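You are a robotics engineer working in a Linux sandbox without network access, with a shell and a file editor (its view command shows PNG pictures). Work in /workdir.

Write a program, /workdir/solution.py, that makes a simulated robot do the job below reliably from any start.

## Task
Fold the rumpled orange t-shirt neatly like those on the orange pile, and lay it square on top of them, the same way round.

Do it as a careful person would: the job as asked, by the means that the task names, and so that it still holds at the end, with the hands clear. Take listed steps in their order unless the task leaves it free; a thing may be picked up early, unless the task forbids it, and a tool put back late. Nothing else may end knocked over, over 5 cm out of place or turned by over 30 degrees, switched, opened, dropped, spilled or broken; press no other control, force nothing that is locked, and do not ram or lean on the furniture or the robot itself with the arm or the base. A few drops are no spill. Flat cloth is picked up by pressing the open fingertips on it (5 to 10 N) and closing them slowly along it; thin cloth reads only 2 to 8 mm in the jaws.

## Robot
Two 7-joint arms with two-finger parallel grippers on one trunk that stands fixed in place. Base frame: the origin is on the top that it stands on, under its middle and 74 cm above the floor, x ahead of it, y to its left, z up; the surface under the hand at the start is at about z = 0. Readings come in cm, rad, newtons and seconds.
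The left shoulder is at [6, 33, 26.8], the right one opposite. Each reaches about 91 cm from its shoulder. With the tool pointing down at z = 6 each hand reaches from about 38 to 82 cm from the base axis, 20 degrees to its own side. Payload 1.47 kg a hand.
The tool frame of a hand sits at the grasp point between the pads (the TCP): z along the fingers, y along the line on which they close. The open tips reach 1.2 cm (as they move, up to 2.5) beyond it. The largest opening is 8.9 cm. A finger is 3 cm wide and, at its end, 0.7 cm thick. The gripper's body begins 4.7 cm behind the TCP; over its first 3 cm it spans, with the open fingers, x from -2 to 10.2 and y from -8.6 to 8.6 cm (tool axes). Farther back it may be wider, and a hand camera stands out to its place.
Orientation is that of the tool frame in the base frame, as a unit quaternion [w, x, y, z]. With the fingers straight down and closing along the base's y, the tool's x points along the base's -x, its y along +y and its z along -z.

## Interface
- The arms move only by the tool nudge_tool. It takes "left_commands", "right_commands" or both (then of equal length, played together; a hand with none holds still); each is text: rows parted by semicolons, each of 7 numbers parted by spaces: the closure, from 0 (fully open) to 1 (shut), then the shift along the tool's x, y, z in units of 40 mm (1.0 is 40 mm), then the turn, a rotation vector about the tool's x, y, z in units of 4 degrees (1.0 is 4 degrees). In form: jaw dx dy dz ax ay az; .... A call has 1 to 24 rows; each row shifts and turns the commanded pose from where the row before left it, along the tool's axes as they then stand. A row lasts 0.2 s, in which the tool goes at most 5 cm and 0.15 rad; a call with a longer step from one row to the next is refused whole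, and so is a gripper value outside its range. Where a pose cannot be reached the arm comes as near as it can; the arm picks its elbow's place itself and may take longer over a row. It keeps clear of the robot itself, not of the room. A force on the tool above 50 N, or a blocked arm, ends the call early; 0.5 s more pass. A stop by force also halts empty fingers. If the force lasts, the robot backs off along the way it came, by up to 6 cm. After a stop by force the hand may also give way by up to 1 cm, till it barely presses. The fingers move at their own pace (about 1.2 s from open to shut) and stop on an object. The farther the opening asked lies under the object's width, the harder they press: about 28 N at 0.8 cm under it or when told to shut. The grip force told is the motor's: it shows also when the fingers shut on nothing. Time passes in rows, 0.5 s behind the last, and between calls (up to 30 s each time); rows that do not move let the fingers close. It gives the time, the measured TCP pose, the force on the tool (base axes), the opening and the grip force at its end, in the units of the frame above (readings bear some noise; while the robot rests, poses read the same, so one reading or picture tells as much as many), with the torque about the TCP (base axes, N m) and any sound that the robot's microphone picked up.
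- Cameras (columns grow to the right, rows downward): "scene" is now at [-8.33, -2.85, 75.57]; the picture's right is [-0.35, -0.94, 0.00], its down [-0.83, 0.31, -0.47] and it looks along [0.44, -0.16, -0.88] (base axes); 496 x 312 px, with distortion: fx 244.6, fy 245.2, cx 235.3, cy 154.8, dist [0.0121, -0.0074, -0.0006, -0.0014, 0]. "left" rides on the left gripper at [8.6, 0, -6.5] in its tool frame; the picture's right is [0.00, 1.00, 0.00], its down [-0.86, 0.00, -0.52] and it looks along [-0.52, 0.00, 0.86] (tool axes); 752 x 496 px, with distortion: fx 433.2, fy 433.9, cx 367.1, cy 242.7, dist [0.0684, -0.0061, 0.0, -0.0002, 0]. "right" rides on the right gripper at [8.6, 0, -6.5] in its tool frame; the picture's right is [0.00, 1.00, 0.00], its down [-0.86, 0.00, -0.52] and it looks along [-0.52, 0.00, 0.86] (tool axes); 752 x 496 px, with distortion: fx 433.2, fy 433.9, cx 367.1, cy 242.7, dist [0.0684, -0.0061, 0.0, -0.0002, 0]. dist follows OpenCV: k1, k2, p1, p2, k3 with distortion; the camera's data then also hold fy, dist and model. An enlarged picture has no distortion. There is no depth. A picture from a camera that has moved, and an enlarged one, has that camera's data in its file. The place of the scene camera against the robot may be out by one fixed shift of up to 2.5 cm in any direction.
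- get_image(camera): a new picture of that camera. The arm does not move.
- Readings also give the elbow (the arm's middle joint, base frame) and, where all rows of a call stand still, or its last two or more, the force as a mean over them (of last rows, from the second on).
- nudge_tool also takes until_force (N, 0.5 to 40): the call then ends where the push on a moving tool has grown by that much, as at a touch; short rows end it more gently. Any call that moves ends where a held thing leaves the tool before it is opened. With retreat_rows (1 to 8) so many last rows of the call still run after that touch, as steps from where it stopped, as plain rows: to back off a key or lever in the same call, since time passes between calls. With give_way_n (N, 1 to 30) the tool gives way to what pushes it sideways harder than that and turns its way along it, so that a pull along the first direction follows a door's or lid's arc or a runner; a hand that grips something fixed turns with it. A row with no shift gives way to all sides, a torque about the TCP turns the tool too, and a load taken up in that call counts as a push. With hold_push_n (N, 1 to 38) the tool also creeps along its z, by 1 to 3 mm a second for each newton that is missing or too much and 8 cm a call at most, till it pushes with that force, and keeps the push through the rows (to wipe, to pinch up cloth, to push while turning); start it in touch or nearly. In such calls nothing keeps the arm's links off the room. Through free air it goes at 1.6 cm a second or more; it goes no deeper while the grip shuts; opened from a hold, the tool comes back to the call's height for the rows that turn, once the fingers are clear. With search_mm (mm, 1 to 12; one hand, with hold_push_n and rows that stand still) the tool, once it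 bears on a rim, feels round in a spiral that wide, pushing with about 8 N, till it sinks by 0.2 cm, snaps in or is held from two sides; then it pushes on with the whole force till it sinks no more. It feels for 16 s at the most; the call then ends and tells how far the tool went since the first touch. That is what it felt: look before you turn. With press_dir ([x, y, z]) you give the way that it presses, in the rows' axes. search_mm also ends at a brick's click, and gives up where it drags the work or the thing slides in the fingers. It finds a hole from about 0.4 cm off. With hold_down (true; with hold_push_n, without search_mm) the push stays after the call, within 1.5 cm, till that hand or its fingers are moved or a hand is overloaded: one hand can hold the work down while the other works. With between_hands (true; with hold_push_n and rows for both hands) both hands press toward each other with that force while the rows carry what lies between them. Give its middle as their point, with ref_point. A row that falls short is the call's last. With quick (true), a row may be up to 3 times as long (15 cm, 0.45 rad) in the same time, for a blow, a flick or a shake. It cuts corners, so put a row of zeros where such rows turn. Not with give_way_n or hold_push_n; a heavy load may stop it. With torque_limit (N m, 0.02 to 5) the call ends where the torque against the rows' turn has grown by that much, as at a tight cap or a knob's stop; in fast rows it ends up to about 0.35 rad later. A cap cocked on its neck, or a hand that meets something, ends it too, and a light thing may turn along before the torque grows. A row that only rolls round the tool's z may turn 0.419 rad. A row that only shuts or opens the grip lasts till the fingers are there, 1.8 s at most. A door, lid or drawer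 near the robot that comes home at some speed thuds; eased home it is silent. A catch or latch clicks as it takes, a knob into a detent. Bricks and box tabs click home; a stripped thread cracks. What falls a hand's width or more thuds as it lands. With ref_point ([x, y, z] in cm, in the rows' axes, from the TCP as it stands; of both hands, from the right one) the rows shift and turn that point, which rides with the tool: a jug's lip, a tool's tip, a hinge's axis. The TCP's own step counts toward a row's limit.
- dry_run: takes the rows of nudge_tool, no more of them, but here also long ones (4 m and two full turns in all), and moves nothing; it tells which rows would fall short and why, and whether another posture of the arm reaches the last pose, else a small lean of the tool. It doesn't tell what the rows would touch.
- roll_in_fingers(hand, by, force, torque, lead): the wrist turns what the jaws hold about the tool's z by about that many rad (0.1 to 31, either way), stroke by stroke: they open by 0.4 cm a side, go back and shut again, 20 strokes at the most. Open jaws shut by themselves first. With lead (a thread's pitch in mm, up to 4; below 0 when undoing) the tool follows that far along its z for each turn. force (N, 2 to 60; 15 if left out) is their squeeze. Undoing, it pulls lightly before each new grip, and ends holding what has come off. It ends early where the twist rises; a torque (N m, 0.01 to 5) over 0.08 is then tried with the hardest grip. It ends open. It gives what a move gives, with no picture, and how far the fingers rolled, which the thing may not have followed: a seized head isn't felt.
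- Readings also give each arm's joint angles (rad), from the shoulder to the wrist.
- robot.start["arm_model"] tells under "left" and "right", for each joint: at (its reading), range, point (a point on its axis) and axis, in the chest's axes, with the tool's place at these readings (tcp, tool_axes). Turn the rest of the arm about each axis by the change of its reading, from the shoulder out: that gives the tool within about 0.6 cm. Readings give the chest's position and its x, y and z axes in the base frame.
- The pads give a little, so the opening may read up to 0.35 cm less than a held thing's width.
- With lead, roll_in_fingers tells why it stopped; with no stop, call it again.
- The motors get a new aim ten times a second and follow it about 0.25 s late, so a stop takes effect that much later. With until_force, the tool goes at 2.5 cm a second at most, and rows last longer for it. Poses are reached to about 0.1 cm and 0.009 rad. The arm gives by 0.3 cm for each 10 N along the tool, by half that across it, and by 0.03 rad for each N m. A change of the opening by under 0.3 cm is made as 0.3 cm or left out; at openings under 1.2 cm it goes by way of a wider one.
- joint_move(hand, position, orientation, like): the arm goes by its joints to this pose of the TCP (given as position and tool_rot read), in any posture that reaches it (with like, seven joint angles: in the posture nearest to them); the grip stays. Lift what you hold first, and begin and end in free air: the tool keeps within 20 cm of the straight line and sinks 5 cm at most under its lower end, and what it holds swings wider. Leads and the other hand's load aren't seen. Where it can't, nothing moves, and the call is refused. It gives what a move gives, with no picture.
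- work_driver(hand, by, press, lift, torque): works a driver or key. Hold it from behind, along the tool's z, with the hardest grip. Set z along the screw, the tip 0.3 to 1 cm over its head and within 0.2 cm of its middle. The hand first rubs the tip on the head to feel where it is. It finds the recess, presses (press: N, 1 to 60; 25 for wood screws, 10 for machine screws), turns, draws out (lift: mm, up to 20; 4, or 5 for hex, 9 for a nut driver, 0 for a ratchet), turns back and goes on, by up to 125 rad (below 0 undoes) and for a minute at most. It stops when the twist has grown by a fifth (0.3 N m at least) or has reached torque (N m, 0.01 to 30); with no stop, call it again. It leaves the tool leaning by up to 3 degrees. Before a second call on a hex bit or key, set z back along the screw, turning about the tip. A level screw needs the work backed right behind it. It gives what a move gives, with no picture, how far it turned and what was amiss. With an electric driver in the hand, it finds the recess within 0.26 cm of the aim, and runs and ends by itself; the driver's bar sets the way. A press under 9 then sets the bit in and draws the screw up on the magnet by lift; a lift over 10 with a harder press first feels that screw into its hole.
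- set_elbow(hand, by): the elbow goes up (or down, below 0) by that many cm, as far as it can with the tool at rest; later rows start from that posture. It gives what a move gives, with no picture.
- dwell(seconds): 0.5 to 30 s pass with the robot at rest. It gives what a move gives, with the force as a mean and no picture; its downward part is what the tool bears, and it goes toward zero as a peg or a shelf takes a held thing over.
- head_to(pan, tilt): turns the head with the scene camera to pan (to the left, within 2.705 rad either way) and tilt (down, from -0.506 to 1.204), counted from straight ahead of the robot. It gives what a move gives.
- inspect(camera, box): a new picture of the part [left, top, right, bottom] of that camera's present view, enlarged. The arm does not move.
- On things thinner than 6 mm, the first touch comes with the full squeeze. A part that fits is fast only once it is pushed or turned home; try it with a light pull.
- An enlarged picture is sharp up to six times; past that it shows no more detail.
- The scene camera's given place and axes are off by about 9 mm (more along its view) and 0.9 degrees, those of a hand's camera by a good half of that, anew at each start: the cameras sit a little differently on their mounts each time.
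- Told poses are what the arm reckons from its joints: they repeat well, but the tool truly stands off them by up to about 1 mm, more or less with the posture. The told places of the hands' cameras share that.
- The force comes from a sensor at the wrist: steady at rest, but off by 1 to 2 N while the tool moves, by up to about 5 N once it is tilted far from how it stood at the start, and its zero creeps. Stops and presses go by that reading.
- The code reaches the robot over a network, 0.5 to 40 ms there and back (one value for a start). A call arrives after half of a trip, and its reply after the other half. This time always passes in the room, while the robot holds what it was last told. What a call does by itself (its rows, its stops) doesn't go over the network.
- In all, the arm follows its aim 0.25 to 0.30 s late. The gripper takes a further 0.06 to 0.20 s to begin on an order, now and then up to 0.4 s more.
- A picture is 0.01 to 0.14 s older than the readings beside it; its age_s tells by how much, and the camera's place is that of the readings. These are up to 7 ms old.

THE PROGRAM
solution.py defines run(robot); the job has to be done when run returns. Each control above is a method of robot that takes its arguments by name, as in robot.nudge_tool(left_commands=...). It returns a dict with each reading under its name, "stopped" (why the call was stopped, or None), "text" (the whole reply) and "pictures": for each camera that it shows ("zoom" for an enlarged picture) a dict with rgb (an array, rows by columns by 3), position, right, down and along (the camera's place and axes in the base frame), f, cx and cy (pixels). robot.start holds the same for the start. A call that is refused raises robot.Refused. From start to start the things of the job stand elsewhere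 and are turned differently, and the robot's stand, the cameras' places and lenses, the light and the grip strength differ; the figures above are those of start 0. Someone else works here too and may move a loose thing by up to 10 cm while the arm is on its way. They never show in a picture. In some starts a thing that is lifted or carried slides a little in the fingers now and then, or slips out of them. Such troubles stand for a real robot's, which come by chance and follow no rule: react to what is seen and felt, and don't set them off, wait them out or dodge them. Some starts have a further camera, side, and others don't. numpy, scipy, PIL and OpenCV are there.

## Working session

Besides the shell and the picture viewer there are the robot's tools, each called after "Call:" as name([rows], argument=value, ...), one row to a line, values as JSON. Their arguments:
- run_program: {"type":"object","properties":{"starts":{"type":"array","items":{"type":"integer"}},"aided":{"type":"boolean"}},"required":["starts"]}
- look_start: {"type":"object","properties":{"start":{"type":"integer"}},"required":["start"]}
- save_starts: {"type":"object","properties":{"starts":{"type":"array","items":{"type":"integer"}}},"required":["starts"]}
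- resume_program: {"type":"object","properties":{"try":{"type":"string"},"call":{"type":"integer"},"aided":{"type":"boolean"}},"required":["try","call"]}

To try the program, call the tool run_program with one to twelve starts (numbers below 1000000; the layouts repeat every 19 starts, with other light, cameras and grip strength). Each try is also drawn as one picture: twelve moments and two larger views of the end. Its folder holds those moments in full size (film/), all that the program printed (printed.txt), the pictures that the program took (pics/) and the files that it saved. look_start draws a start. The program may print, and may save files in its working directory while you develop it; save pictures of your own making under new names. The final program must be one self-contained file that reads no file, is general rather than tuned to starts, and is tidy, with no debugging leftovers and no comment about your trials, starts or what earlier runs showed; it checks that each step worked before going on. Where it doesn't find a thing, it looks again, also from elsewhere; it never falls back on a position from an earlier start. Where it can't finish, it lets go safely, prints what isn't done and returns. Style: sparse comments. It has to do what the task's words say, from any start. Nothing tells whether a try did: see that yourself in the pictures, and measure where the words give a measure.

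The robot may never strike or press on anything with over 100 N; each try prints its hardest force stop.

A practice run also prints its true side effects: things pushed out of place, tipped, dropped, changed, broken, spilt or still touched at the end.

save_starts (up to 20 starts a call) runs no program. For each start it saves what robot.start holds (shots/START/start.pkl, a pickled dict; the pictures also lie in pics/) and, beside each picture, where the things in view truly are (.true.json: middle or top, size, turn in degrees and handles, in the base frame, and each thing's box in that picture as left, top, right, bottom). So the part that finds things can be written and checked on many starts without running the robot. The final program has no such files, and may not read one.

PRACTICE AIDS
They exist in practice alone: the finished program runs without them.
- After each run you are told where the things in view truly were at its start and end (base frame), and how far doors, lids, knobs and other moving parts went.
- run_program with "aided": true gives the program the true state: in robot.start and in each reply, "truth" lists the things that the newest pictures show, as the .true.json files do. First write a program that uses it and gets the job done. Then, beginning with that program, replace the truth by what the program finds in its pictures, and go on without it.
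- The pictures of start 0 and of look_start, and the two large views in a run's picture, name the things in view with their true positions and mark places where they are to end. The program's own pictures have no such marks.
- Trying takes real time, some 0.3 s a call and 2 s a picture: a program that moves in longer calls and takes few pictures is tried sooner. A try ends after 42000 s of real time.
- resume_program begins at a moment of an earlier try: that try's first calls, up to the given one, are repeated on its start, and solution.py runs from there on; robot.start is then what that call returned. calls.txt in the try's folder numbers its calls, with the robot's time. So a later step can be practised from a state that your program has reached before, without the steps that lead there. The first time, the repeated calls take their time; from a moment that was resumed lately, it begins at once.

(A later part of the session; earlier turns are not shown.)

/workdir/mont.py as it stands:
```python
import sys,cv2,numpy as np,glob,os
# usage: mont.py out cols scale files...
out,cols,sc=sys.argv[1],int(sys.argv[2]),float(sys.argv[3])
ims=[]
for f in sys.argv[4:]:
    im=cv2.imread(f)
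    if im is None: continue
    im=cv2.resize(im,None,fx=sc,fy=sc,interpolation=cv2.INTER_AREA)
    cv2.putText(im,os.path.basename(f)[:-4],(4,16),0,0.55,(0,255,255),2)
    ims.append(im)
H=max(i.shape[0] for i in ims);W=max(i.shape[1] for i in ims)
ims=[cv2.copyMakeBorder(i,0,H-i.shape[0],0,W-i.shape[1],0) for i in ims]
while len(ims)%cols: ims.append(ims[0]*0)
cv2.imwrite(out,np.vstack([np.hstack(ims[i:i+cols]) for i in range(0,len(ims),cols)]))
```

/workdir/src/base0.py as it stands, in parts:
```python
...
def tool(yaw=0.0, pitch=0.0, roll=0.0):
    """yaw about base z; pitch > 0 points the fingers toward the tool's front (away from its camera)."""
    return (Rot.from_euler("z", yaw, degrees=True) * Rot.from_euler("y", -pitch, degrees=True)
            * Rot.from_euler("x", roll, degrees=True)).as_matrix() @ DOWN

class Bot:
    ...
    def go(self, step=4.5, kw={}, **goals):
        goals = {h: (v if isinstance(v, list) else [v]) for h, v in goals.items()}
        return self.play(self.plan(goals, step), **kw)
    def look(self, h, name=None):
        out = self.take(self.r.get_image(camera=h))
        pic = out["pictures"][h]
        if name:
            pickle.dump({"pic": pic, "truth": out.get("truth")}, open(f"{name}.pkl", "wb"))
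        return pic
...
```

Call:
run_program(starts=[0,2], aided=true)

```text
start 0: the program ran to its end; ended at 38 s after 21 calls; force stops 0; side effects: run shirt is still touched; picture: runs/004_start0/film.png
truly, at the start (base frame, cm): orange t-shirt middle [31.9, -7.7, 2.6], its own corners (two of the hem, then the upper outer ends) [[30.3, -6.7, 0.1], [32.5, -13.0, 0.1], [34.0, -16.9, 0.5], [26.8, 0.8, 0.1]], the middle of its top edge [29.8, -19.0, 0.1], 24% lying open; green plug middle [47.1, -58.7, 0.5], turned 0.0 degrees; blue plug middle [38.6, -60.9, 0.5], turned 0.0 degrees; folded orange t-shirt middle [24.9, 16.7, 5.2], turned 84.0 degrees; folded orange t-shirt middle [24.7, 17.8, 3.1], turned 85.0 degrees; folded orange t-shirt middle [24.1, 17.5, 1.0], turned 82.0 degrees
truly, at the end (base frame, cm): orange t-shirt middle [37.7, -17.7, 51.3], its own corners (two of the hem, then the upper outer ends) [[35.9, -17.5, 51.4], [38.4, -17.7, 45.9], [40.6, -21.1, 46.4], [32.6, -14.9, 45.0]], the middle of its top edge [35.8, -23.8, 44.2], 15% lying open; folded orange t-shirt middle [24.9, 16.7, 5.2], turned 84.0 degrees; folded orange t-shirt middle [24.7, 17.8, 3.1], turned 85.0 degrees; folded orange t-shirt middle [24.1, 17.5, 1.0], turned 82.0 degrees
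the tool changed by as much as was asked; the commanded pose now lies on the row's line, as far along as the tool got
touch 0.7  t=12.9  real=48  l: [38.01, 24.95, 35.02] F[-0.2, -0.2, 0.2] w8.88 q[0.469, -0.508, -0.166, 2.159, -0.08, 1.485, -2.81]  r: [40.02, -39.98, 2.51] F[0.3, -0.1, 0.4] w2.68 q[-0.801, 0.061, 0.581, 2.695, -0.087, 0.396, 3.002]
stopped: stopped in row 6 (right hand): the force on the tool changed by as much as was asked; the commanded pose now lies on the row's line, as far along as the tool got
touch 1.0  t=15.9  real=60  l: [38.01, 24.95, 35.02] F[0.0, -0.2, 0.2] w8.88 q[0.469, -0.508, -0.166, 2.159, -0.08, 1.485, -2.81]  r: [40.01, -40.01, 2.43] F[0.2, -0.1, 0.2] w0.0 q[-0.798, 0.065, 0.576, 2.693, -0.091, 0.394, 3.004]
stopped: stopped in row 8 (right hand): the force on the tool changed by as much as was asked; the commanded pose now lies on the row's line, as far along as the tool got
on heap  t=25.5  real=237  l: [38.01, 24.95, 35.02] F[0.0, -0.2, 0.3] w8.88 q[0.469, -0.508, -0.166, 2.159, -0.08, 1.485, -2.81]  r: [31.97, -7.65, 2.97] F[0.0, 0.0, 3.4] w8.92 q[-0.806, -1.18, 1.621, 2.517, 1.374, 1.229, 3.009]
t: 30.5
left_position: [38.01, 24.95, 35.02]
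left_tool_rot: [0.0, 0.0, 1.0, 0.0]
left_wrist_force: [-0.3, -0.1, -0.1]
left_mean force: [-0.04, -0.05, 0.16]
left_moment: [0.01, -0.04, 0.0]
left_gripper_width: 8.88
left_grasp_force: 0.0
left_joint angles: [0.469, -0.508, -0.166, 2.159, -0.08, 1.485, -2.81]
left_elbow: [-2.31, 38.2, 54.91]
right_position: [31.99, -7.68, 4.17]
right_tool_rot: [0.002, -0.002, 1.0, 0.004]
right_wrist_force: [0.1, -0.6, 6.4]
right_mean force: [-0.06, -0.79, 8.52]
right_moment: [0.0, -0.01, 0.0]
right_gripper_width: 2.16
right_grasp_force: 25.5
right_joint angles: [-0.787, -1.168, 1.581, 2.522, 1.344, 1.239, 3.009]
right_elbow: [-9.31, -10.19, 38.19]
right joints allow a turn about the tool's z of: [0.0, -6.283]
chest position: [0.01, 0.01, 26.8]
chest axes: [[1.0, 0.0, 0.0001], [0.0, 1.0, 0.0], [-0.0001, 0.0, 1.0]]
head pan, tilt: [-0.356, 1.084]
shut  t=30.5  real=496  l: [38.01, 24.95, 35.02] F[-0.3, -0.1, -0.1] w8.88 q[0.469, -0.508, -0.166, 2.159, -0.08, 1.485, -2.81]  r: [31.99, -7.68, 4.17] F[0.1, -0.6, 6.4] w2.16 q[-0.787, -1.168, 1.581, 2.522, 1.344, 1.239, 3.009]
lifted  t=37.8  real=821  l: [37.98, 20.05, 25.95] F[3.1, 2.6, 1.0] w8.88 q[0.164, 0.508, -0.543, 2.464, 1.412, 2.41, -2.932]  r: [37.95, -17.99, 55.16] F[0.0, 0.5, -0.7] w2.12 q[-1.536, -0.681, 0.866, 1.127, 0.752, 2.347, 2.92]

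start 2: the program ran to its end; ended at 35 s after 20 calls; force stops 0; side effects: run shirt is still touched; picture: runs/004_start2/film.png
truly, at the start (base frame, cm): orange t-shirt middle [35.4, -19.3, 2.6], its own corners (two of the hem, then the upper outer ends) [[33.6, -19.0, 0.1], [37.9, -24.1, 0.1], [40.6, -27.3, 0.5], [27.7, -13.2, 0.1]], the middle of its top edge [37.4, -30.7, 0.1], 24% lying open; folded orange t-shirt middle [35.3, 20.6, 5.2], turned 107.0 degrees; folded orange t-shirt middle [34.7, 21.1, 3.1], turned 108.0 degrees; folded orange t-shirt middle [34.3, 20.1, 1.0], turned 105.0 degrees; grey plug middle [35.0, -59.9, 0.6], turned 0.0 degrees; blue plug middle [43.6, -60.9, 0.5], turned 0.0 degrees; green plug middle [52.1, -58.7, 0.5], turned 0.0 degrees
truly, at the end (base frame, cm): orange t-shirt middle [38.0, -17.6, 51.0], its own corners (two of the hem, then the upper outer ends) [[35.7, -17.8, 50.8], [40.3, -17.7, 45.6], [43.1, -21.0, 46.5], [31.1, -15.9, 46.5]], the middle of its top edge [39.2, -24.5, 43.6], 16% lying open; folded orange t-shirt middle [35.3, 20.6, 5.2], turned 107.0 degrees; folded orange t-shirt middle [34.7, 21.1, 3.1], turned 108.0 degrees; folded orange t-shirt middle [34.3, 20.1, 1.0], turned 105.0 degrees
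changed by as much as was asked; the commanded pose now lies on the row's line, as far along as the tool got
touch 0.7  t=12.6  real=43  l: [38.02, 24.99, 34.94] F[0.1, -0.1, -0.3] w8.88 q[0.311, -0.499, -0.049, 2.161, -0.023, 1.48, -2.869]  r: [40.02, -40.05, 2.51] F[0.1, 0.1, 0.3] w2.69 q[-0.799, 0.063, 0.579, 2.691, -0.089, 0.4, 3.004]
stopped: stopped in row 6 (right hand): the force on the tool changed by as much as was asked; the commanded pose now lies on the row's line, as far along as the tool got
touch 1.0  t=15.8  real=56  l: [38.02, 24.99, 34.94] F[0.1, 0.0, -0.2] w8.88 q[0.311, -0.499, -0.049, 2.161, -0.023, 1.48, -2.869]  r: [40.04, -40.02, 2.43] F[0.0, -0.2, 0.4] w0.0 q[-0.796, 0.066, 0.574, 2.691, -0.091, 0.398, 3.007]
stopped: stopped in row 21 (right hand): the force on the tool changed by as much as was asked; the commanded pose now lies on the row's line, as far along as the tool got
on heap  t=22.6  real=179  l: [38.01, 25.0, 34.94] F[0.1, 0.0, -0.2] w8.88 q[0.311, -0.499, -0.051, 2.161, -0.023, 1.48, -2.869]  r: [35.42, -19.22, 2.91] F[0.8, -0.2, 4.3] w8.93 q[-1.025, -0.536, 1.621, 2.698, 0.977, 0.658, 2.885]
t: 28.0
left_position: [38.01, 24.99, 34.94]
left_tool_rot: [0.0, -0.001, 1.0, -0.001]
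left_wrist_force: [0.1, 0.0, -0.1]
left_mean force: [0.09, -0.01, -0.15]
left_moment: [0.0, 0.01, 0.01]
left_gripper_width: 8.88
left_grasp_force: 0.1
left_joint angles: [0.311, -0.499, -0.051, 2.161, -0.023, 1.48, -2.869]
left_elbow: [-2.91, 36.11, 55.01]
right_position: [35.45, -19.24, 4.2]
right_tool_rot: [0.003, 0.0, 1.0, -0.001]
right_wrist_force: [0.2, -0.6, 6.6]
right_mean force: [-0.05, -0.71, 8.8]
right_moment: [-0.07, 0.02, -0.03]
right_gripper_width: 1.97
right_grasp_force: 18.8
right_joint angles: [-0.949, -0.56, 1.529, 2.698, 0.944, 0.709, 2.906]
right_elbow: [1.32, -17.4, 51.7]
right joints allow a turn about the tool's z of: [0.349, -6.283]
chest position: [-0.01, 0.0, 26.8]
chest axes: [[1.0, 0.0, 0.0001], [0.0, 1.0, 0.0], [-0.0001, 0.0, 1.0]]
head pan, tilt: [-0.347, 1.004]
shut  t=28.0  real=459  l: [38.01, 24.99, 34.94] F[0.1, 0.0, -0.1] w8.88 q[0.311, -0.499, -0.051, 2.161, -0.023, 1.48, -2.869]  r: [35.45, -19.24, 4.2] F[0.2, -0.6, 6.6] w1.97 q[-0.949, -0.56, 1.529, 2.698, 0.944, 0.709, 2.906]
lifted  t=34.5  real=747  l: [38.0, 19.93, 25.99] F[0.1, -0.4, -0.7] w8.88 q[0.031, 0.475, -0.405, 2.471, 1.395, 2.347, -2.922]  r: [37.95, -18.06, 54.95] F[-0.1, -0.2, -0.2] w1.87 q[-1.522, -0.682, 0.869, 1.138, 0.735, 2.339, 2.923]
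```

```bash
cd /workdir; grep -v '^[a-z_ ]*:' runs/004_start0/printed.txt | cut -c1-260; cat runs/004_start0/calls.txt; cd runs/004_start0/pics; ls; python3 ../../../mont.py /workdir/tmp/m.png 2 1 $(ls *.png | grep -v ^000)
```

```text
  t=2.7  real=11  l: [38.01, 24.93, 35.02] F[0.0, -0.1, 0.0] w8.88 q[0.469, -0.508, -0.164, 2.157, -0.08, 1.485, -2.81]  r: [39.94, -39.98, 4.99] F[0.1, -0.1, -0.1] w8.88 q[-1.117, -0.063, 0.932, 2.691, 0.106, 0.49, 2.862]
touch 0.0  t=6.7  real=26  l: [38.01, 24.95, 35.02] F[0.0, 0.0, 0.2] w8.88 q[0.469, -0.508, -0.166, 2.159, -0.08, 1.485, -2.81]  r: [40.01, -39.99, 1.24] F[0.0, 0.1, 0.8] w8.88 q[-0.794, 0.119, 0.555, 2.69, -0.182, 0.356, 3.072]
touch 0.5  t=9.8  real=37  l: [38.01, 24.95, 35.02] F[-0.2, 0.1, 0.4] w8.88 q[0.469, -0.508, -0.166, 2.159, -0.08, 1.485, -2.81]  r: [40.01, -40.03, 2.38] F[0.0, -0.1, 0.6] w4.49 q[-0.805, 0.068, 0.583, 2.693, -0.098, 0.391, 3.011]
touch 0.7  t=12.9  real=48  l: [38.01, 24.95, 35.02] F[-0.2, -0.2, 0.2] w8.88 q[0.469, -0.508, -0.166, 2.159, -0.08, 1.485, -2.81]  r: [40.02, -39.98, 2.51] F[0.3, -0.1, 0.4] w2.68 q[-0.801, 0.061, 0.581, 2.695, -0.087, 0.396, 3.002]
touch 1.0  t=15.9  real=60  l: [38.01, 24.95, 35.02] F[0.0, -0.2, 0.2] w8.88 q[0.469, -0.508, -0.166, 2.159, -0.08, 1.485, -2.81]  r: [40.01, -40.01, 2.43] F[0.2, -0.1, 0.2] w0.0 q[-0.798, 0.065, 0.576, 2.693, -0.091, 0.394, 3.004]
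on heap  t=25.5  real=237  l: [38.01, 24.95, 35.02] F[0.0, -0.2, 0.3] w8.88 q[0.469, -0.508, -0.166, 2.159, -0.08, 1.485, -2.81]  r: [31.97, -7.65, 2.97] F[0.0, 0.0, 3.4] w8.92 q[-0.806, -1.18, 1.621, 2.517, 1.374, 1.229, 3.009]
right joints allow a turn about the tool's z of: [0.0, -6.283]
head pan, tilt: [-0.356, 1.084]
shut  t=30.5  real=496  l: [38.01, 24.95, 35.02] F[-0.3, -0.1, -0.1] w8.88 q[0.469, -0.508, -0.166, 2.159, -0.08, 1.485, -2.81]  r: [31.99, -7.68, 4.17] F[0.1, -0.6, 6.4] w2.16 q[-0.787, -1.168, 1.581, 2.522, 1.344, 1.239, 3.009]
lifted  t=37.8  real=821  l: [37.98, 20.05, 25.95] F[3.1, 2.6, 1.0] w8.88 q[0.164, 0.508, -0.543, 2.464, 1.412, 2.41, -2.932]  r: [37.95, -17.99, 55.16] F[0.0, 0.5, -0.7] w2.12 q[-1.536, -0.681, 0.866, 1.127, 0.752, 2.347, 2.92]
1 2.7 s nudge_tool
2 4.1 s nudge_tool
3 6.7 s nudge_tool
4 8.1 s nudge_tool
5 9.8 s nudge_tool
6 11.2 s nudge_tool
7 12.9 s nudge_tool
8 14.2 s nudge_tool
9 15.9 s nudge_tool
10 19.4 s nudge_tool
11 19.5 s get_image
12 23.4 s nudge_tool
13 25.5 s nudge_tool
14 25.6 s get_image
15 30.5 s nudge_tool
16 30.5 s get_image
17 34.6 s nudge_tool
18 37.8 s nudge_tool
19 37.8 s get_image
20 37.8 s get_image
21 37.8 s get_image
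000_left.json
000_left.png
000_right.json
000_right.png
000_scene.json
000_scene.png
014_right.json
014_right.png
018_right.json
018_right.png
020_right.json
020_right.png
024_left.json
024_left.png
025_right.json
025_right.png
026_scene.json
026_scene.png
```

View /workdir/tmp/m.png

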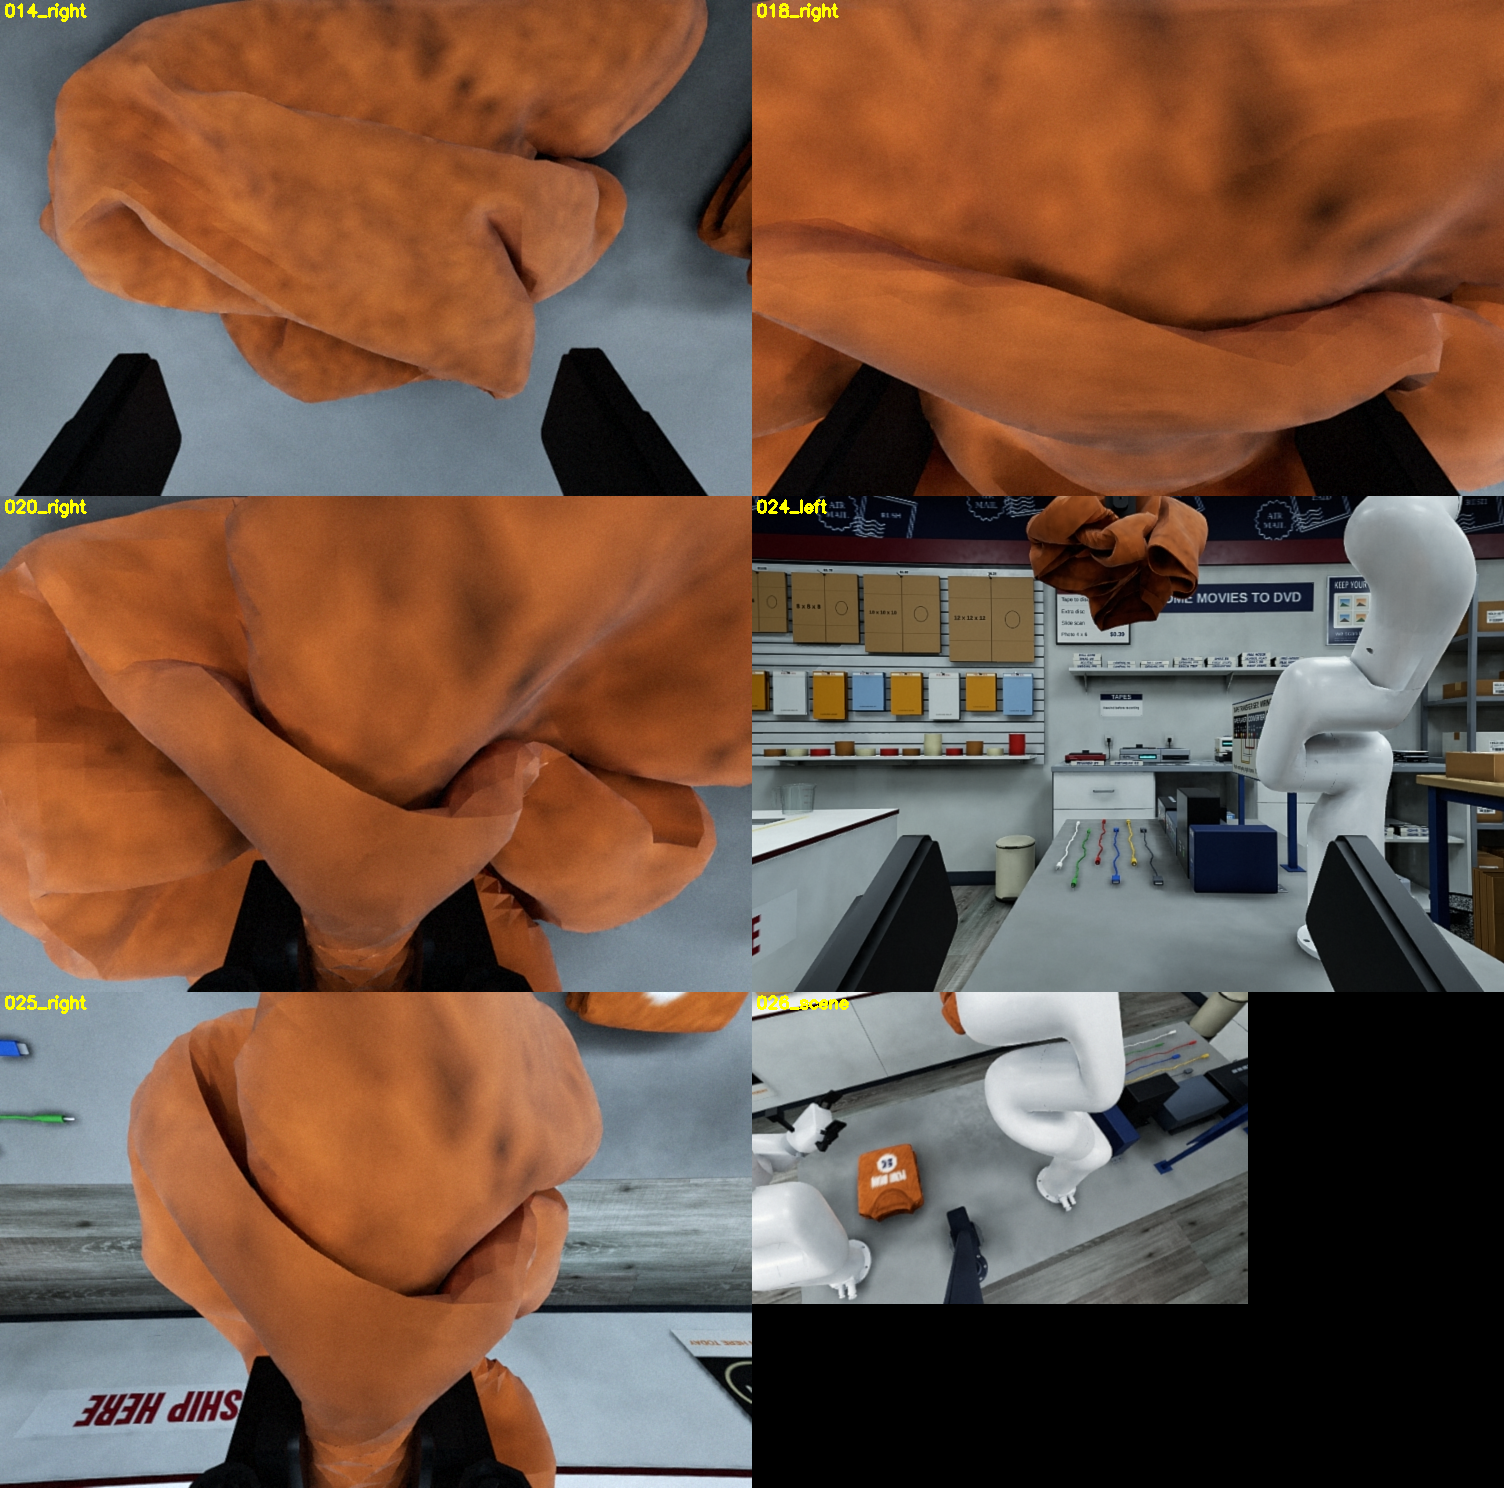

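```bash
cd /workdir; cat > src/e3.py <<'EOF'
def run(robot):
    import os
    t0 = time.time()
    b = Bot(robot)
    b.go(left=([38, 20, 50], tool(0, -31)), right=([38, -22, 50], tool(0, -31)))
    b.look("left", "a"); b.look("right", "b")
    b.go(left=([36, 32, 40], tool(20, -25)), right=([36, -8, 40], tool(20, -25)))
    b.look("left", "c"); b.look("right", "d")
    b.go(left=([44, 5, 38], tool(30, -40)), right=([44, -32, 38], tool(30, -40)))
    b.look("left", "e"); b.look("right", "f")
    print("wall", time.strftime("%H:%M:%S", time.gmtime(t0)), time.strftime("%H:%M:%S", time.gmtime()), os.cpu_count())
EOF
cat src/base0.py src/e3.py > solution.py
```

```text
(no output)
```

Call:
run_program(starts=[1,3,6,7,11,12,14,18], aided=true)

```text
start 1: the program ran to its end; ended at 6 s after 9 calls; force stops 0; side effects: none; picture: runs/005_start1/film.png
truly, at the start (base frame, cm): orange t-shirt middle [28.0, -10.4, 2.6], its own corners (two of the hem, then the upper outer ends) [[26.2, -10.0, 0.1], [30.4, -15.2, 0.1], [33.1, -18.5, 0.5], [20.5, -4.1, 0.1]], the middle of its top edge [29.7, -21.8, 0.1], 24% lying open; folded orange t-shirt middle [29.9, 30.6, 5.2], turned 118.0 degrees; green plug middle [47.1, -53.7, 0.5], turned 0.0 degrees; blue plug middle [38.6, -55.9, 0.5], turned 0.0 degrees; folded orange t-shirt middle [29.4, 31.5, 3.1], turned 119.0 degrees; folded orange t-shirt middle [29.1, 30.7, 1.0], turned 117.0 degrees
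truly, at the end (base frame, cm): orange t-shirt middle [28.0, -10.4, 2.6], its own corners (two of the hem, then the upper outer ends) [[26.2, -10.0, 0.1], [30.4, -15.2, 0.1], [33.1, -18.5, 0.5], [20.5, -4.1, 0.1]], the middle of its top edge [29.7, -21.8, 0.1], 24% lying open; green plug middle [47.1, -53.7, 0.5], turned 0.0 degrees; folded orange t-shirt middle [29.9, 30.6, 5.2], turned 118.0 degrees; blue plug middle [38.6, -55.9, 0.5], turned 0.0 degrees
wall 18:02:46 18:03:09 2

start 3: the program ran to its end; ended at 8 s after 9 calls; force stops 0; side effects: none; picture: runs/005_start3/film.png
truly, at the start (base frame, cm): orange t-shirt middle [30.1, -12.2, 2.6], its own corners (two of the hem, then the upper outer ends) [[28.5, -11.2, 0.1], [30.7, -17.5, 0.1], [32.2, -21.5, 0.5], [25.0, -3.7, 0.1]], the middle of its top edge [27.9, -23.5, 0.1], 24% lying open; green plug middle [47.1, -63.7, 0.5], turned 0.0 degrees; blue plug middle [38.6, -65.9, 0.5], turned 0.0 degrees; folded orange t-shirt middle [26.8, 16.4, 5.2], turned 92.0 degrees; folded orange t-shirt middle [26.2, 16.9, 3.1], turned 93.0 degrees; folded orange t-shirt middle [25.7, 16.5, 1.0], turned 90.0 degrees
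truly, at the end (base frame, cm): orange t-shirt middle [30.1, -12.2, 2.6], its own corners (two of the hem, then the upper outer ends) [[28.5, -11.2, 0.1], [30.7, -17.5, 0.1], [32.2, -21.5, 0.5], [25.0, -3.7, 0.1]], the middle of its top edge [27.9, -23.5, 0.1], 24% lying open; folded orange t-shirt middle [26.8, 16.4, 5.2], turned 92.0 degrees; folded orange t-shirt middle [26.2, 16.9, 3.1], turned 93.0 degrees; folded orange t-shirt middle [25.7, 16.5, 1.0], turned 90.0 degrees
wall 18:03:23 18:03:54 2

start 6: the program ran to its end; ended at 7 s after 9 calls; force stops 0; side effects: none; picture: runs/005_start6/film.png
truly, at the start (base frame, cm): orange t-shirt middle [41.5, -6.3, 2.6], its own corners (two of the hem, then the upper outer ends) [[39.8, -5.6, 0.1], [43.0, -11.4, 0.1], [45.1, -15.1, 0.5], [35.1, 1.3, 0.1]], the middle of its top edge [41.2, -17.8, 0.1], 24% lying open; folded orange t-shirt middle [41.6, 32.7, 5.2], turned 88.0 degrees; green plug middle [52.1, -48.7, 0.5], turned 0.0 degrees; blue plug middle [43.6, -50.9, 0.5], turned 0.0 degrees; grey plug middle [35.0, -49.9, 0.6], turned 0.0 degrees; folded orange t-shirt middle [41.3, 33.5, 3.1], turned 89.0 degrees; folded orange t-shirt middle [40.7, 33.2, 1.0], turned 86.0 degrees
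truly, at the end (base frame, cm): orange t-shirt middle [41.5, -6.3, 2.6], its own corners (two of the hem, then the upper outer ends) [[39.8, -5.6, 0.1], [43.0, -11.4, 0.1], [45.1, -15.1, 0.5], [35.1, 1.3, 0.1]], the middle of its top edge [41.2, -17.8, 0.1], 24% lying open; green plug middle [52.1, -48.7, 0.5], turned 0.0 degrees; blue plug middle [43.6, -50.9, 0.5], turned 0.0 degrees; grey plug middle [35.0, -49.9, 0.6], turned 0.0 degrees; folded orange t-shirt middle [41.6, 32.7, 5.2], turned 88.0 degrees
wall 18:02:45 18:03:12 2

start 7: the program ran to its end; ended at 8 s after 9 calls; force stops 0; side effects: none; picture: runs/005_start7/film.png
truly, at the start (base frame, cm): orange t-shirt middle [44.5, -19.7, 2.6], its own corners (two of the hem, then the upper outer ends) [[43.1, -18.4, 0.1], [43.9, -25.1, 0.1], [44.5, -29.3, 0.5], [41.4, -10.4, 0.1]], the middle of its top edge [39.9, -30.3, 0.1], 24% lying open; folded orange t-shirt middle [35.1, 19.3, 5.2], turned 77.0 degrees; folded orange t-shirt middle [35.0, 20.6, 3.1], turned 78.0 degrees; folded orange t-shirt middle [34.3, 20.0, 1.0], turned 76.0 degrees
truly, at the end (base frame, cm): orange t-shirt middle [44.5, -19.7, 2.6], its own corners (two of the hem, then the upper outer ends) [[43.1, -18.4, 0.1], [43.9, -25.1, 0.1], [44.5, -29.3, 0.5], [41.4, -10.4, 0.1]], the middle of its top edge [39.9, -30.3, 0.1], 24% lying open; folded orange t-shirt middle [35.1, 19.3, 5.2], turned 77.0 degrees; folded orange t-shirt middle [35.0, 20.6, 3.1], turned 78.0 degrees; folded orange t-shirt middle [34.3, 20.0, 1.0], turned 76.0 degrees
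wall 18:02:41 18:03:10 2

start 11: the program ran to its end; ended at 7 s after 9 calls; force stops 0; side effects: none; picture: runs/005_start11/film.png
truly, at the start (base frame, cm): orange t-shirt middle [30.6, -7.1, 2.6], its own corners (two of the hem, then the upper outer ends) [[28.7, -6.7, 0.1], [32.9, -11.9, 0.1], [35.5, -15.2, 0.5], [23.0, -0.7, 0.1]], the middle of its top edge [32.1, -18.5, 0.1], 24% lying open; folded orange t-shirt middle [47.4, 26.6, 5.2], turned 89.0 degrees; folded orange t-shirt middle [46.9, 27.2, 3.1], turned 90.0 degrees; folded orange t-shirt middle [46.5, 26.8, 1.0], turned 88.0 degrees
truly, at the end (base frame, cm): orange t-shirt middle [30.6, -7.1, 2.6], its own corners (two of the hem, then the upper outer ends) [[28.7, -6.7, 0.1], [32.9, -11.9, 0.1], [35.5, -15.2, 0.5], [23.0, -0.7, 0.1]], the middle of its top edge [32.1, -18.5, 0.1], 24% lying open; folded orange t-shirt middle [47.4, 26.6, 5.2], turned 89.0 degrees; folded orange t-shirt middle [46.9, 27.2, 3.1], turned 90.0 degrees; green plug middle [52.1, -48.7, 0.5], turned 0.0 degrees; blue plug middle [43.6, -50.9, 0.5], turned 0.0 degrees; grey plug middle [35.0, -49.9, 0.6], turned 0.0 degrees; folded orange t-shirt middle [46.5, 26.8, 1.0], turned 88.0 degrees
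wall 18:02:41 18:03:09 2

start 12: the program ran to its end; ended at 6 s after 9 calls; force stops 0; side effects: none; picture: runs/005_start12/film.png
truly, at the start (base frame, cm): orange t-shirt middle [22.1, -15.4, 2.6], its own corners (two of the hem, then the upper outer ends) [[20.2, -15.5, 0.1], [25.7, -19.4, 0.1], [29.1, -21.8, 0.5], [13.0, -11.4, 0.1]], the middle of its top edge [26.8, -25.9, 0.1], 24% lying open; green plug middle [42.1, -58.7, 0.5], turned 0.0 degrees; folded orange t-shirt middle [31.1, 19.7, 5.2], turned 90.0 degrees; folded orange t-shirt middle [30.4, 20.3, 3.1], turned 91.0 degrees; folded orange t-shirt middle [30.1, 19.9, 1.0], turned 89.0 degrees
truly, at the end (base frame, cm): orange t-shirt middle [22.1, -15.4, 2.6], its own corners (two of the hem, then the upper outer ends) [[20.2, -15.5, 0.1], [25.7, -19.4, 0.1], [29.1, -21.8, 0.5], [13.0, -11.4, 0.1]], the middle of its top edge [26.8, -25.9, 0.1], 24% lying open; folded orange t-shirt middle [31.1, 19.7, 5.2], turned 90.0 degrees; folded orange t-shirt middle [30.4, 20.3, 3.1], turned 91.0 degrees; folded orange t-shirt middle [30.1, 19.9, 1.0], turned 89.0 degrees
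wall 18:03:17 18:03:43 2

start 14: the program ran to its end; ended at 6 s after 9 calls; force stops 0; side effects: none; picture: runs/005_start14/film.png
truly, at the start (base frame, cm): orange t-shirt middle [18.7, -12.9, 2.6], its own corners (two of the hem, then the upper outer ends) [[17.0, -12.3, 0.1], [20.5, -18.0, 0.1], [22.7, -21.5, 0.5], [12.0, -5.7, 0.1]], the middle of its top edge [19.0, -24.4, 0.1], 24% lying open; folded orange t-shirt middle [28.4, 18.4, 5.2], turned 89.0 degrees; folded orange t-shirt middle [27.9, 19.0, 3.1], turned 90.0 degrees; green plug middle [37.1, -63.7, 0.5], turned 0.0 degrees; folded orange t-shirt middle [27.5, 18.6, 1.0], turned 88.0 degrees
truly, at the end (base frame, cm): orange t-shirt middle [18.7, -12.9, 2.6], its own corners (two of the hem, then the upper outer ends) [[17.0, -12.3, 0.1], [20.5, -18.0, 0.1], [22.7, -21.5, 0.5], [12.0, -5.7, 0.1]], the middle of its top edge [19.0, -24.4, 0.1], 24% lying open; folded orange t-shirt middle [28.4, 18.4, 5.2], turned 89.0 degrees; folded orange t-shirt middle [27.9, 19.0, 3.1], turned 90.0 degrees; folded orange t-shirt middle [27.5, 18.6, 1.0], turned 88.0 degrees
wall 18:02:47 18:03:15 2

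start 18: the program ran to its end; ended at 8 s after 9 calls; force stops 0; side effects: none; picture: runs/005_start18/film.png
truly, at the start (base frame, cm): green plug middle [42.1, -58.7, 0.5], turned 0.0 degrees; blue plug middle [33.6, -60.9, 0.5], turned 0.0 degrees; folded orange t-shirt middle [31.3, 24.2, 5.2], turned 122.0 degrees; folded orange t-shirt middle [30.7, 25.0, 3.1], turned 124.0 degrees; folded orange t-shirt middle [30.6, 24.3, 1.0], turned 121.0 degrees
truly, at the end (base frame, cm): orange t-shirt middle [23.5, -7.0, 2.6], its own corners (two of the hem, then the upper outer ends) [[21.8, -6.2, 0.1], [25.0, -12.1, 0.1], [27.0, -15.8, 0.5], [17.2, 0.7, 0.1]], the middle of its top edge [23.1, -18.5, 0.1], 24% lying open; folded orange t-shirt middle [31.3, 24.2, 5.2], turned 122.0 degrees; folded orange t-shirt middle [30.7, 25.0, 3.1], turned 124.0 degrees; folded orange t-shirt middle [30.6, 24.3, 1.0], turned 121.0 degrees
wall 18:02:45 18:03:13 2
```

```bash
cd /workdir; grep wall runs/005*/printed.txt
```

```text
runs/005_start1/printed.txt:wall 18:02:46 18:03:09 2
runs/005_start11/printed.txt:wall 18:02:41 18:03:09 2
runs/005_start12/printed.txt:wall 18:03:17 18:03:43 2
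runs/005_start14/printed.txt:wall 18:02:47 18:03:15 2
runs/005_start18/printed.txt:wall 18:02:45 18:03:13 2
runs/005_start3/printed.txt:wall 18:03:23 18:03:54 2
runs/005_start6/printed.txt:wall 18:02:45 18:03:12 2
runs/005_start7/printed.txt:wall 18:02:41 18:03:10 2
```

```bash
cd /workdir; python3 - <<'EOF'
import cv2,numpy as np,glob
rows=[]
for s in [1,6,11,12,14,18]:
    fs=sorted(f for f in glob.glob(f'runs/005_start{s}/pics/*.png') if '/000' not in f)
    ims=[cv2.resize(cv2.imread(fs[i]),None,fx=.62,fy=.62,interpolation=cv2.INTER_AREA) for i in (1,0,3,2)]
    cv2.putText(ims[0],str(s),(4,24),0,0.9,(0,255,255),2)
    rows.append(np.hstack(ims))
cv2.imwrite('tmp/m.png',np.vstack(rows))
import mujoco; print(mujoco.__version__)
EOF
lscpu | egrep 'Model name|Flags' | cut -c1-1500
```

```text
3.10.0bash: lscpu: command not found
```

View /workdir/tmp/m.png

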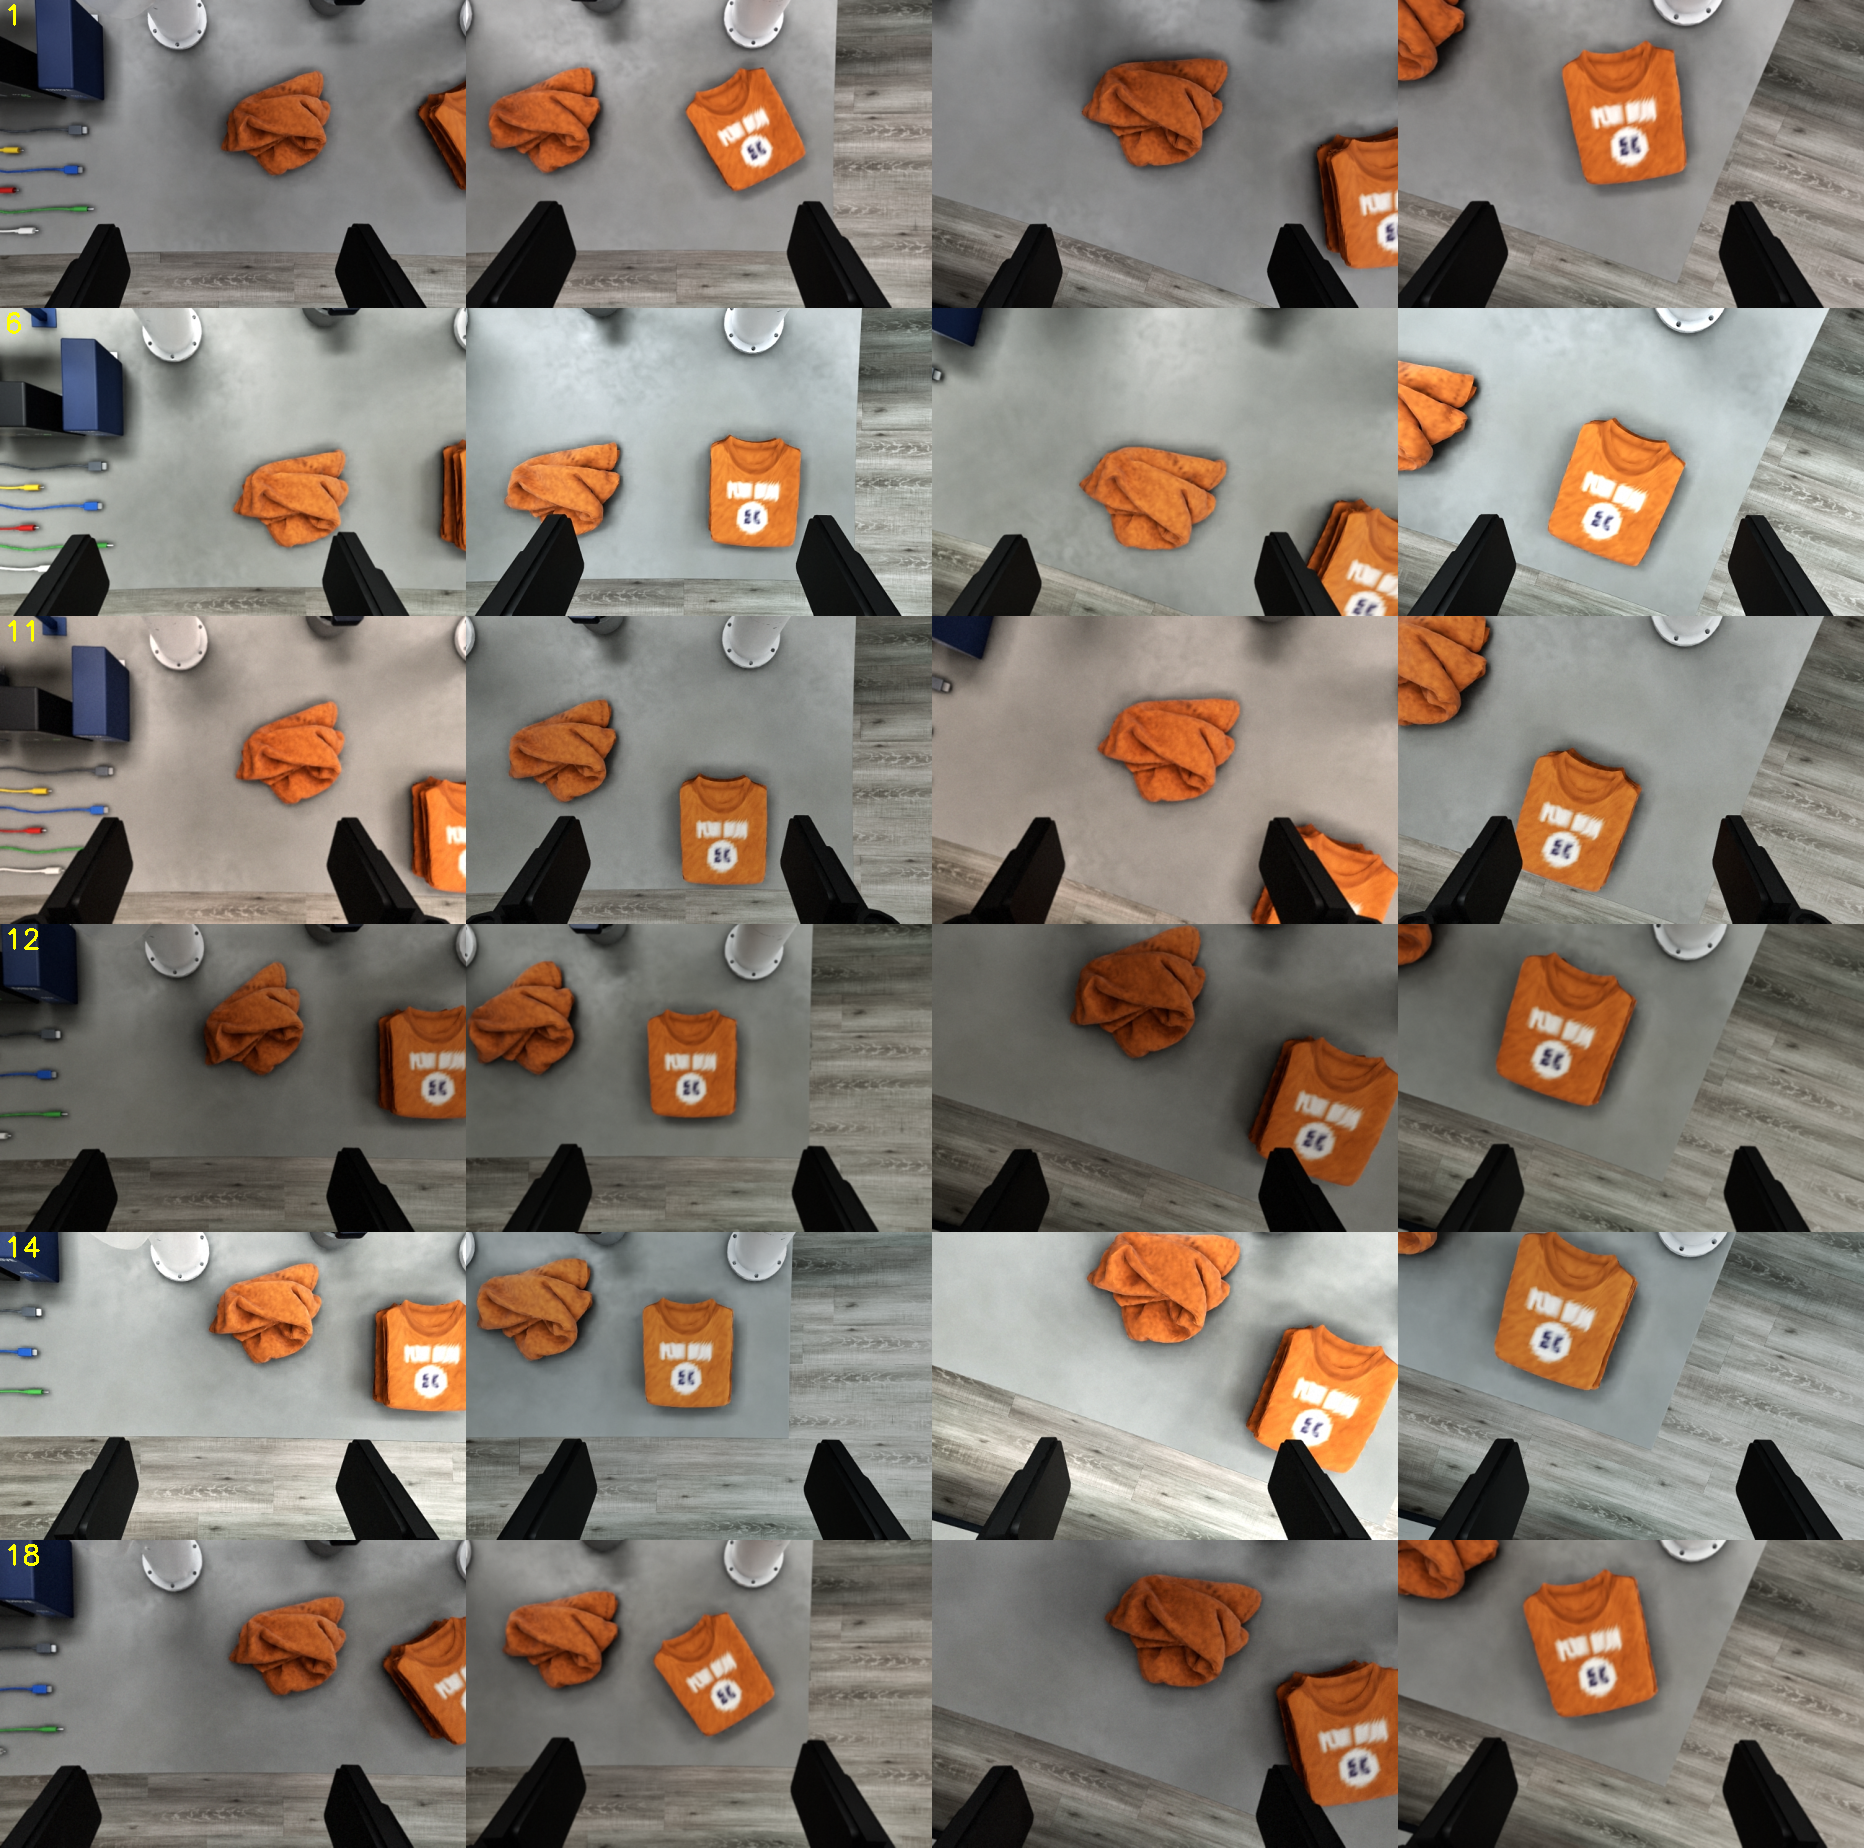

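Call:
run_program(starts=[14])

```text
start 14: the program ran to its end; ended at 8 s after 218 calls; force stops 0; side effects: none; picture: runs/006_start14/film.png
truly, at the start (base frame, cm): orange t-shirt middle [18.7, -12.9, 2.6], its own corners (two of the hem, then the upper outer ends) [[17.0, -12.3, 0.1], [20.5, -18.0, 0.1], [22.7, -21.5, 0.5], [12.0, -5.7, 0.1]], the middle of its top edge [19.0, -24.4, 0.1], 24% lying open; folded orange t-shirt middle [28.4, 18.4, 5.2], turned 89.0 degrees; folded orange t-shirt middle [27.9, 19.0, 3.1], turned 90.0 degrees; green plug middle [37.1, -63.7, 0.5], turned 0.0 degrees; folded orange t-shirt middle [27.5, 18.6, 1.0], turned 88.0 degrees
truly, at the end (base frame, cm): orange t-shirt middle [18.7, -12.9, 2.6], its own corners (two of the hem, then the upper outer ends) [[17.0, -12.3, 0.1], [20.5, -18.0, 0.1], [22.7, -21.5, 0.5], [12.0, -5.7, 0.1]], the middle of its top edge [19.0, -24.4, 0.1], 24% lying open; folded orange t-shirt middle [28.4, 18.4, 5.2], turned 89.0 degrees; folded orange t-shirt middle [27.9, 19.0, 3.1], turned 90.0 degrees; folded orange t-shirt middle [27.5, 18.6, 1.0], turned 88.0 degrees
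ad; no clear posture reaches the last pose from here)
left 70 -40 180 left hand would fall short: row 1 (row 1: the arm is stretched; short by 34.1 cm and 0.0 rad; no clear posture reaches the last pose from here)
left 70 -40 270 left hand would fall short: row 1 (row 1: the arm is stretched; short by 34.1 cm and 0.681 rad; no clear posture reaches the last pose from here)
left 70 -30 90 left hand would fall short: row 1 (row 1: the arm is stretched; short by 24.6 cm and 0.559 rad; no clear posture reaches the last pose from here)
left 70 -30 180 left hand would fall short: row 1 (row 1: the arm is stretched; short by 24.7 cm and 0.0 rad; no clear posture reaches the last pose from here)
left 70 -30 270 left hand would fall short: row 1 (row 1: the arm is stretched; short by 24.6 cm and 0.559 rad; no clear posture reaches the last pose from here)
left 70 -20 90 left hand would fall short: row 1 (row 1: the arm is stretched; short by 15.7 cm and 0.401 rad; no clear posture reaches the last pose from here)
left 70 -20 180 left hand would fall short: row 1 (row 1: the arm is stretched; short by 15.7 cm and 0.0 rad; no clear posture reaches the last pose from here)
left 70 -20 270 left hand would fall short: row 1 (row 1: the arm is stretched; short by 15.7 cm and 0.401 rad; no clear posture reaches the last pose from here)
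left 70 -10 90 left hand would fall short: row 1 (row 1: the arm is stretched; short by 7.0 cm and 0.192 rad; no clear posture reaches the last pose from here; it does with the tool turned by [-0.367, -0.367, 0.0] rad about the base axes)
left 70 -10 180 left hand would fall short: row 1 (row 1: the arm is stretched; short by 7.0 cm and 0.0 rad; no clear posture reaches the last pose from here; it does with the tool turned by [-0.367, -0.367, 0.0] rad about the base axes)
left 70 -10 270 left hand would fall short: row 1 (row 1: the arm is stretched; short by 7.0 cm and 0.209 rad; no clear posture reaches the last pose from here; it does with the tool turned by [-0.367, -0.367, 0.0] rad about the base axes)
left 70 10 90 every row is in reach
left 70 10 180 every row is in reach
left 70 10 270 every row is in reach
left 70 20 90 every row is in reach
left 70 20 180 every row is in reach
left 70 20 270 every row is in reach
  t=6.3  real=161  l: [48.09, 24.96, 40.05] F[1.0, -0.4, -0.1] w8.89 q[0.182, -0.14, 0.005, 1.698, 0.0, 1.583, 0.183]  r: [48.07, -25.01, 39.98] F[-0.2, 0.1, 0.0] w8.89 q[-0.403, -0.162, 0.527, 1.696, 0.079, 1.59, 0.119]
```

```bash
cd /workdir; head -12 runs/006*/printed.txt | cut -c1-500; tail -1 runs/006*/printed.txt
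```

```text
  t=3.2  real=8  l: [39.98, 20.0, 34.95] F[0.0, -0.1, 0.1] w8.89 q[0.429, -0.387, -0.052, 2.075, -0.017, 1.452, -1.183]  r: [39.97, -24.96, 34.99] F[0.1, -0.1, 0.1] w8.89 q[-0.646, -0.581, 0.634, 2.098, 0.333, 1.532, 1.463]
  t=6.3  real=16  l: [48.09, 24.96, 40.05] F[1.0, -0.4, -0.1] w8.89 q[0.182, -0.14, 0.005, 1.698, 0.0, 1.583, 0.183]  r: [48.07, -25.01, 39.98] F[-0.2, 0.1, 0.0] w8.89 q[-0.403, -0.162, 0.527, 1.696, 0.079, 1.59, 0.119]
dict_keys(['stopped', 'text', 'right hand would fall short', 'pictures'])
right 10 -50 90 right hand would fall short: row 1 (row 1: joint 2, 4 at its end (1 is at the shoulder); short by 3.7 cm and 0.105 rad; another posture of the arm reaches the last pose)
dict_keys(['stopped', 'text', 'right hand would fall short', 'pictures'])
right 10 -50 180 right hand would fall short: row 1 (row 1: joint 2, 4 at its end (1 is at the shoulder); short by 3.7 cm and 0.0 rad; another posture of the arm reaches the last pose)
right 10 -50 270 right hand would fall short: row 1 (row 1: joint 2, 4 at its end (1 is at the shoulder); short by 3.7 cm and 0.105 rad; no clear posture reaches the last pose from here; it does with the tool turned by [0.0, 0.262, 0.0] rad about the base axes)
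right 10 -40 90 right hand would fall short: row 1 (row 1: joint 2, 4 at its end (1 is at the shoulder); short by 12.7 cm and 0.349 rad; no clear posture reaches the last pose from here)
right 10 -40 180 right hand would fall short: row 1 (row 1: joint 2, 4 at its end (1 is at the shoulder); short by 12.7 cm and 0.0 rad; no clear posture reaches the last pose from here)
right 10 -40 270 right hand would fall short: row 1 (row 1: the arm would meet the robot's body; short by 15.8 cm and 0.454 rad; no clear posture reaches the last pose from here)
right 10 -30 90 right hand would fall short: row 1 (row 1: the arm would meet the robot's body; short by 15.9 cm and 0.471 rad; no clear posture reaches the last pose from here)
right 10 -30 180 right hand would fall short: row 1 (row 1: joint 2, 4 at its end (1 is at the shoulder); short by 12.1 cm and 0.0 rad; no clear posture reaches the last pose from here)
  t=6.3  real=161  l: [48.09, 24.96, 40.05] F[1.0, -0.4, -0.1] w8.89 q[0.182, -0.14, 0.005, 1.698, 0.0, 1.583, 0.183]  r: [48.07, -25.01, 39.98] F[-0.2, 0.1, 0.0] w8.89 q[-0.403, -0.162, 0.527, 1.696, 0.079, 1.59, 0.119]
```

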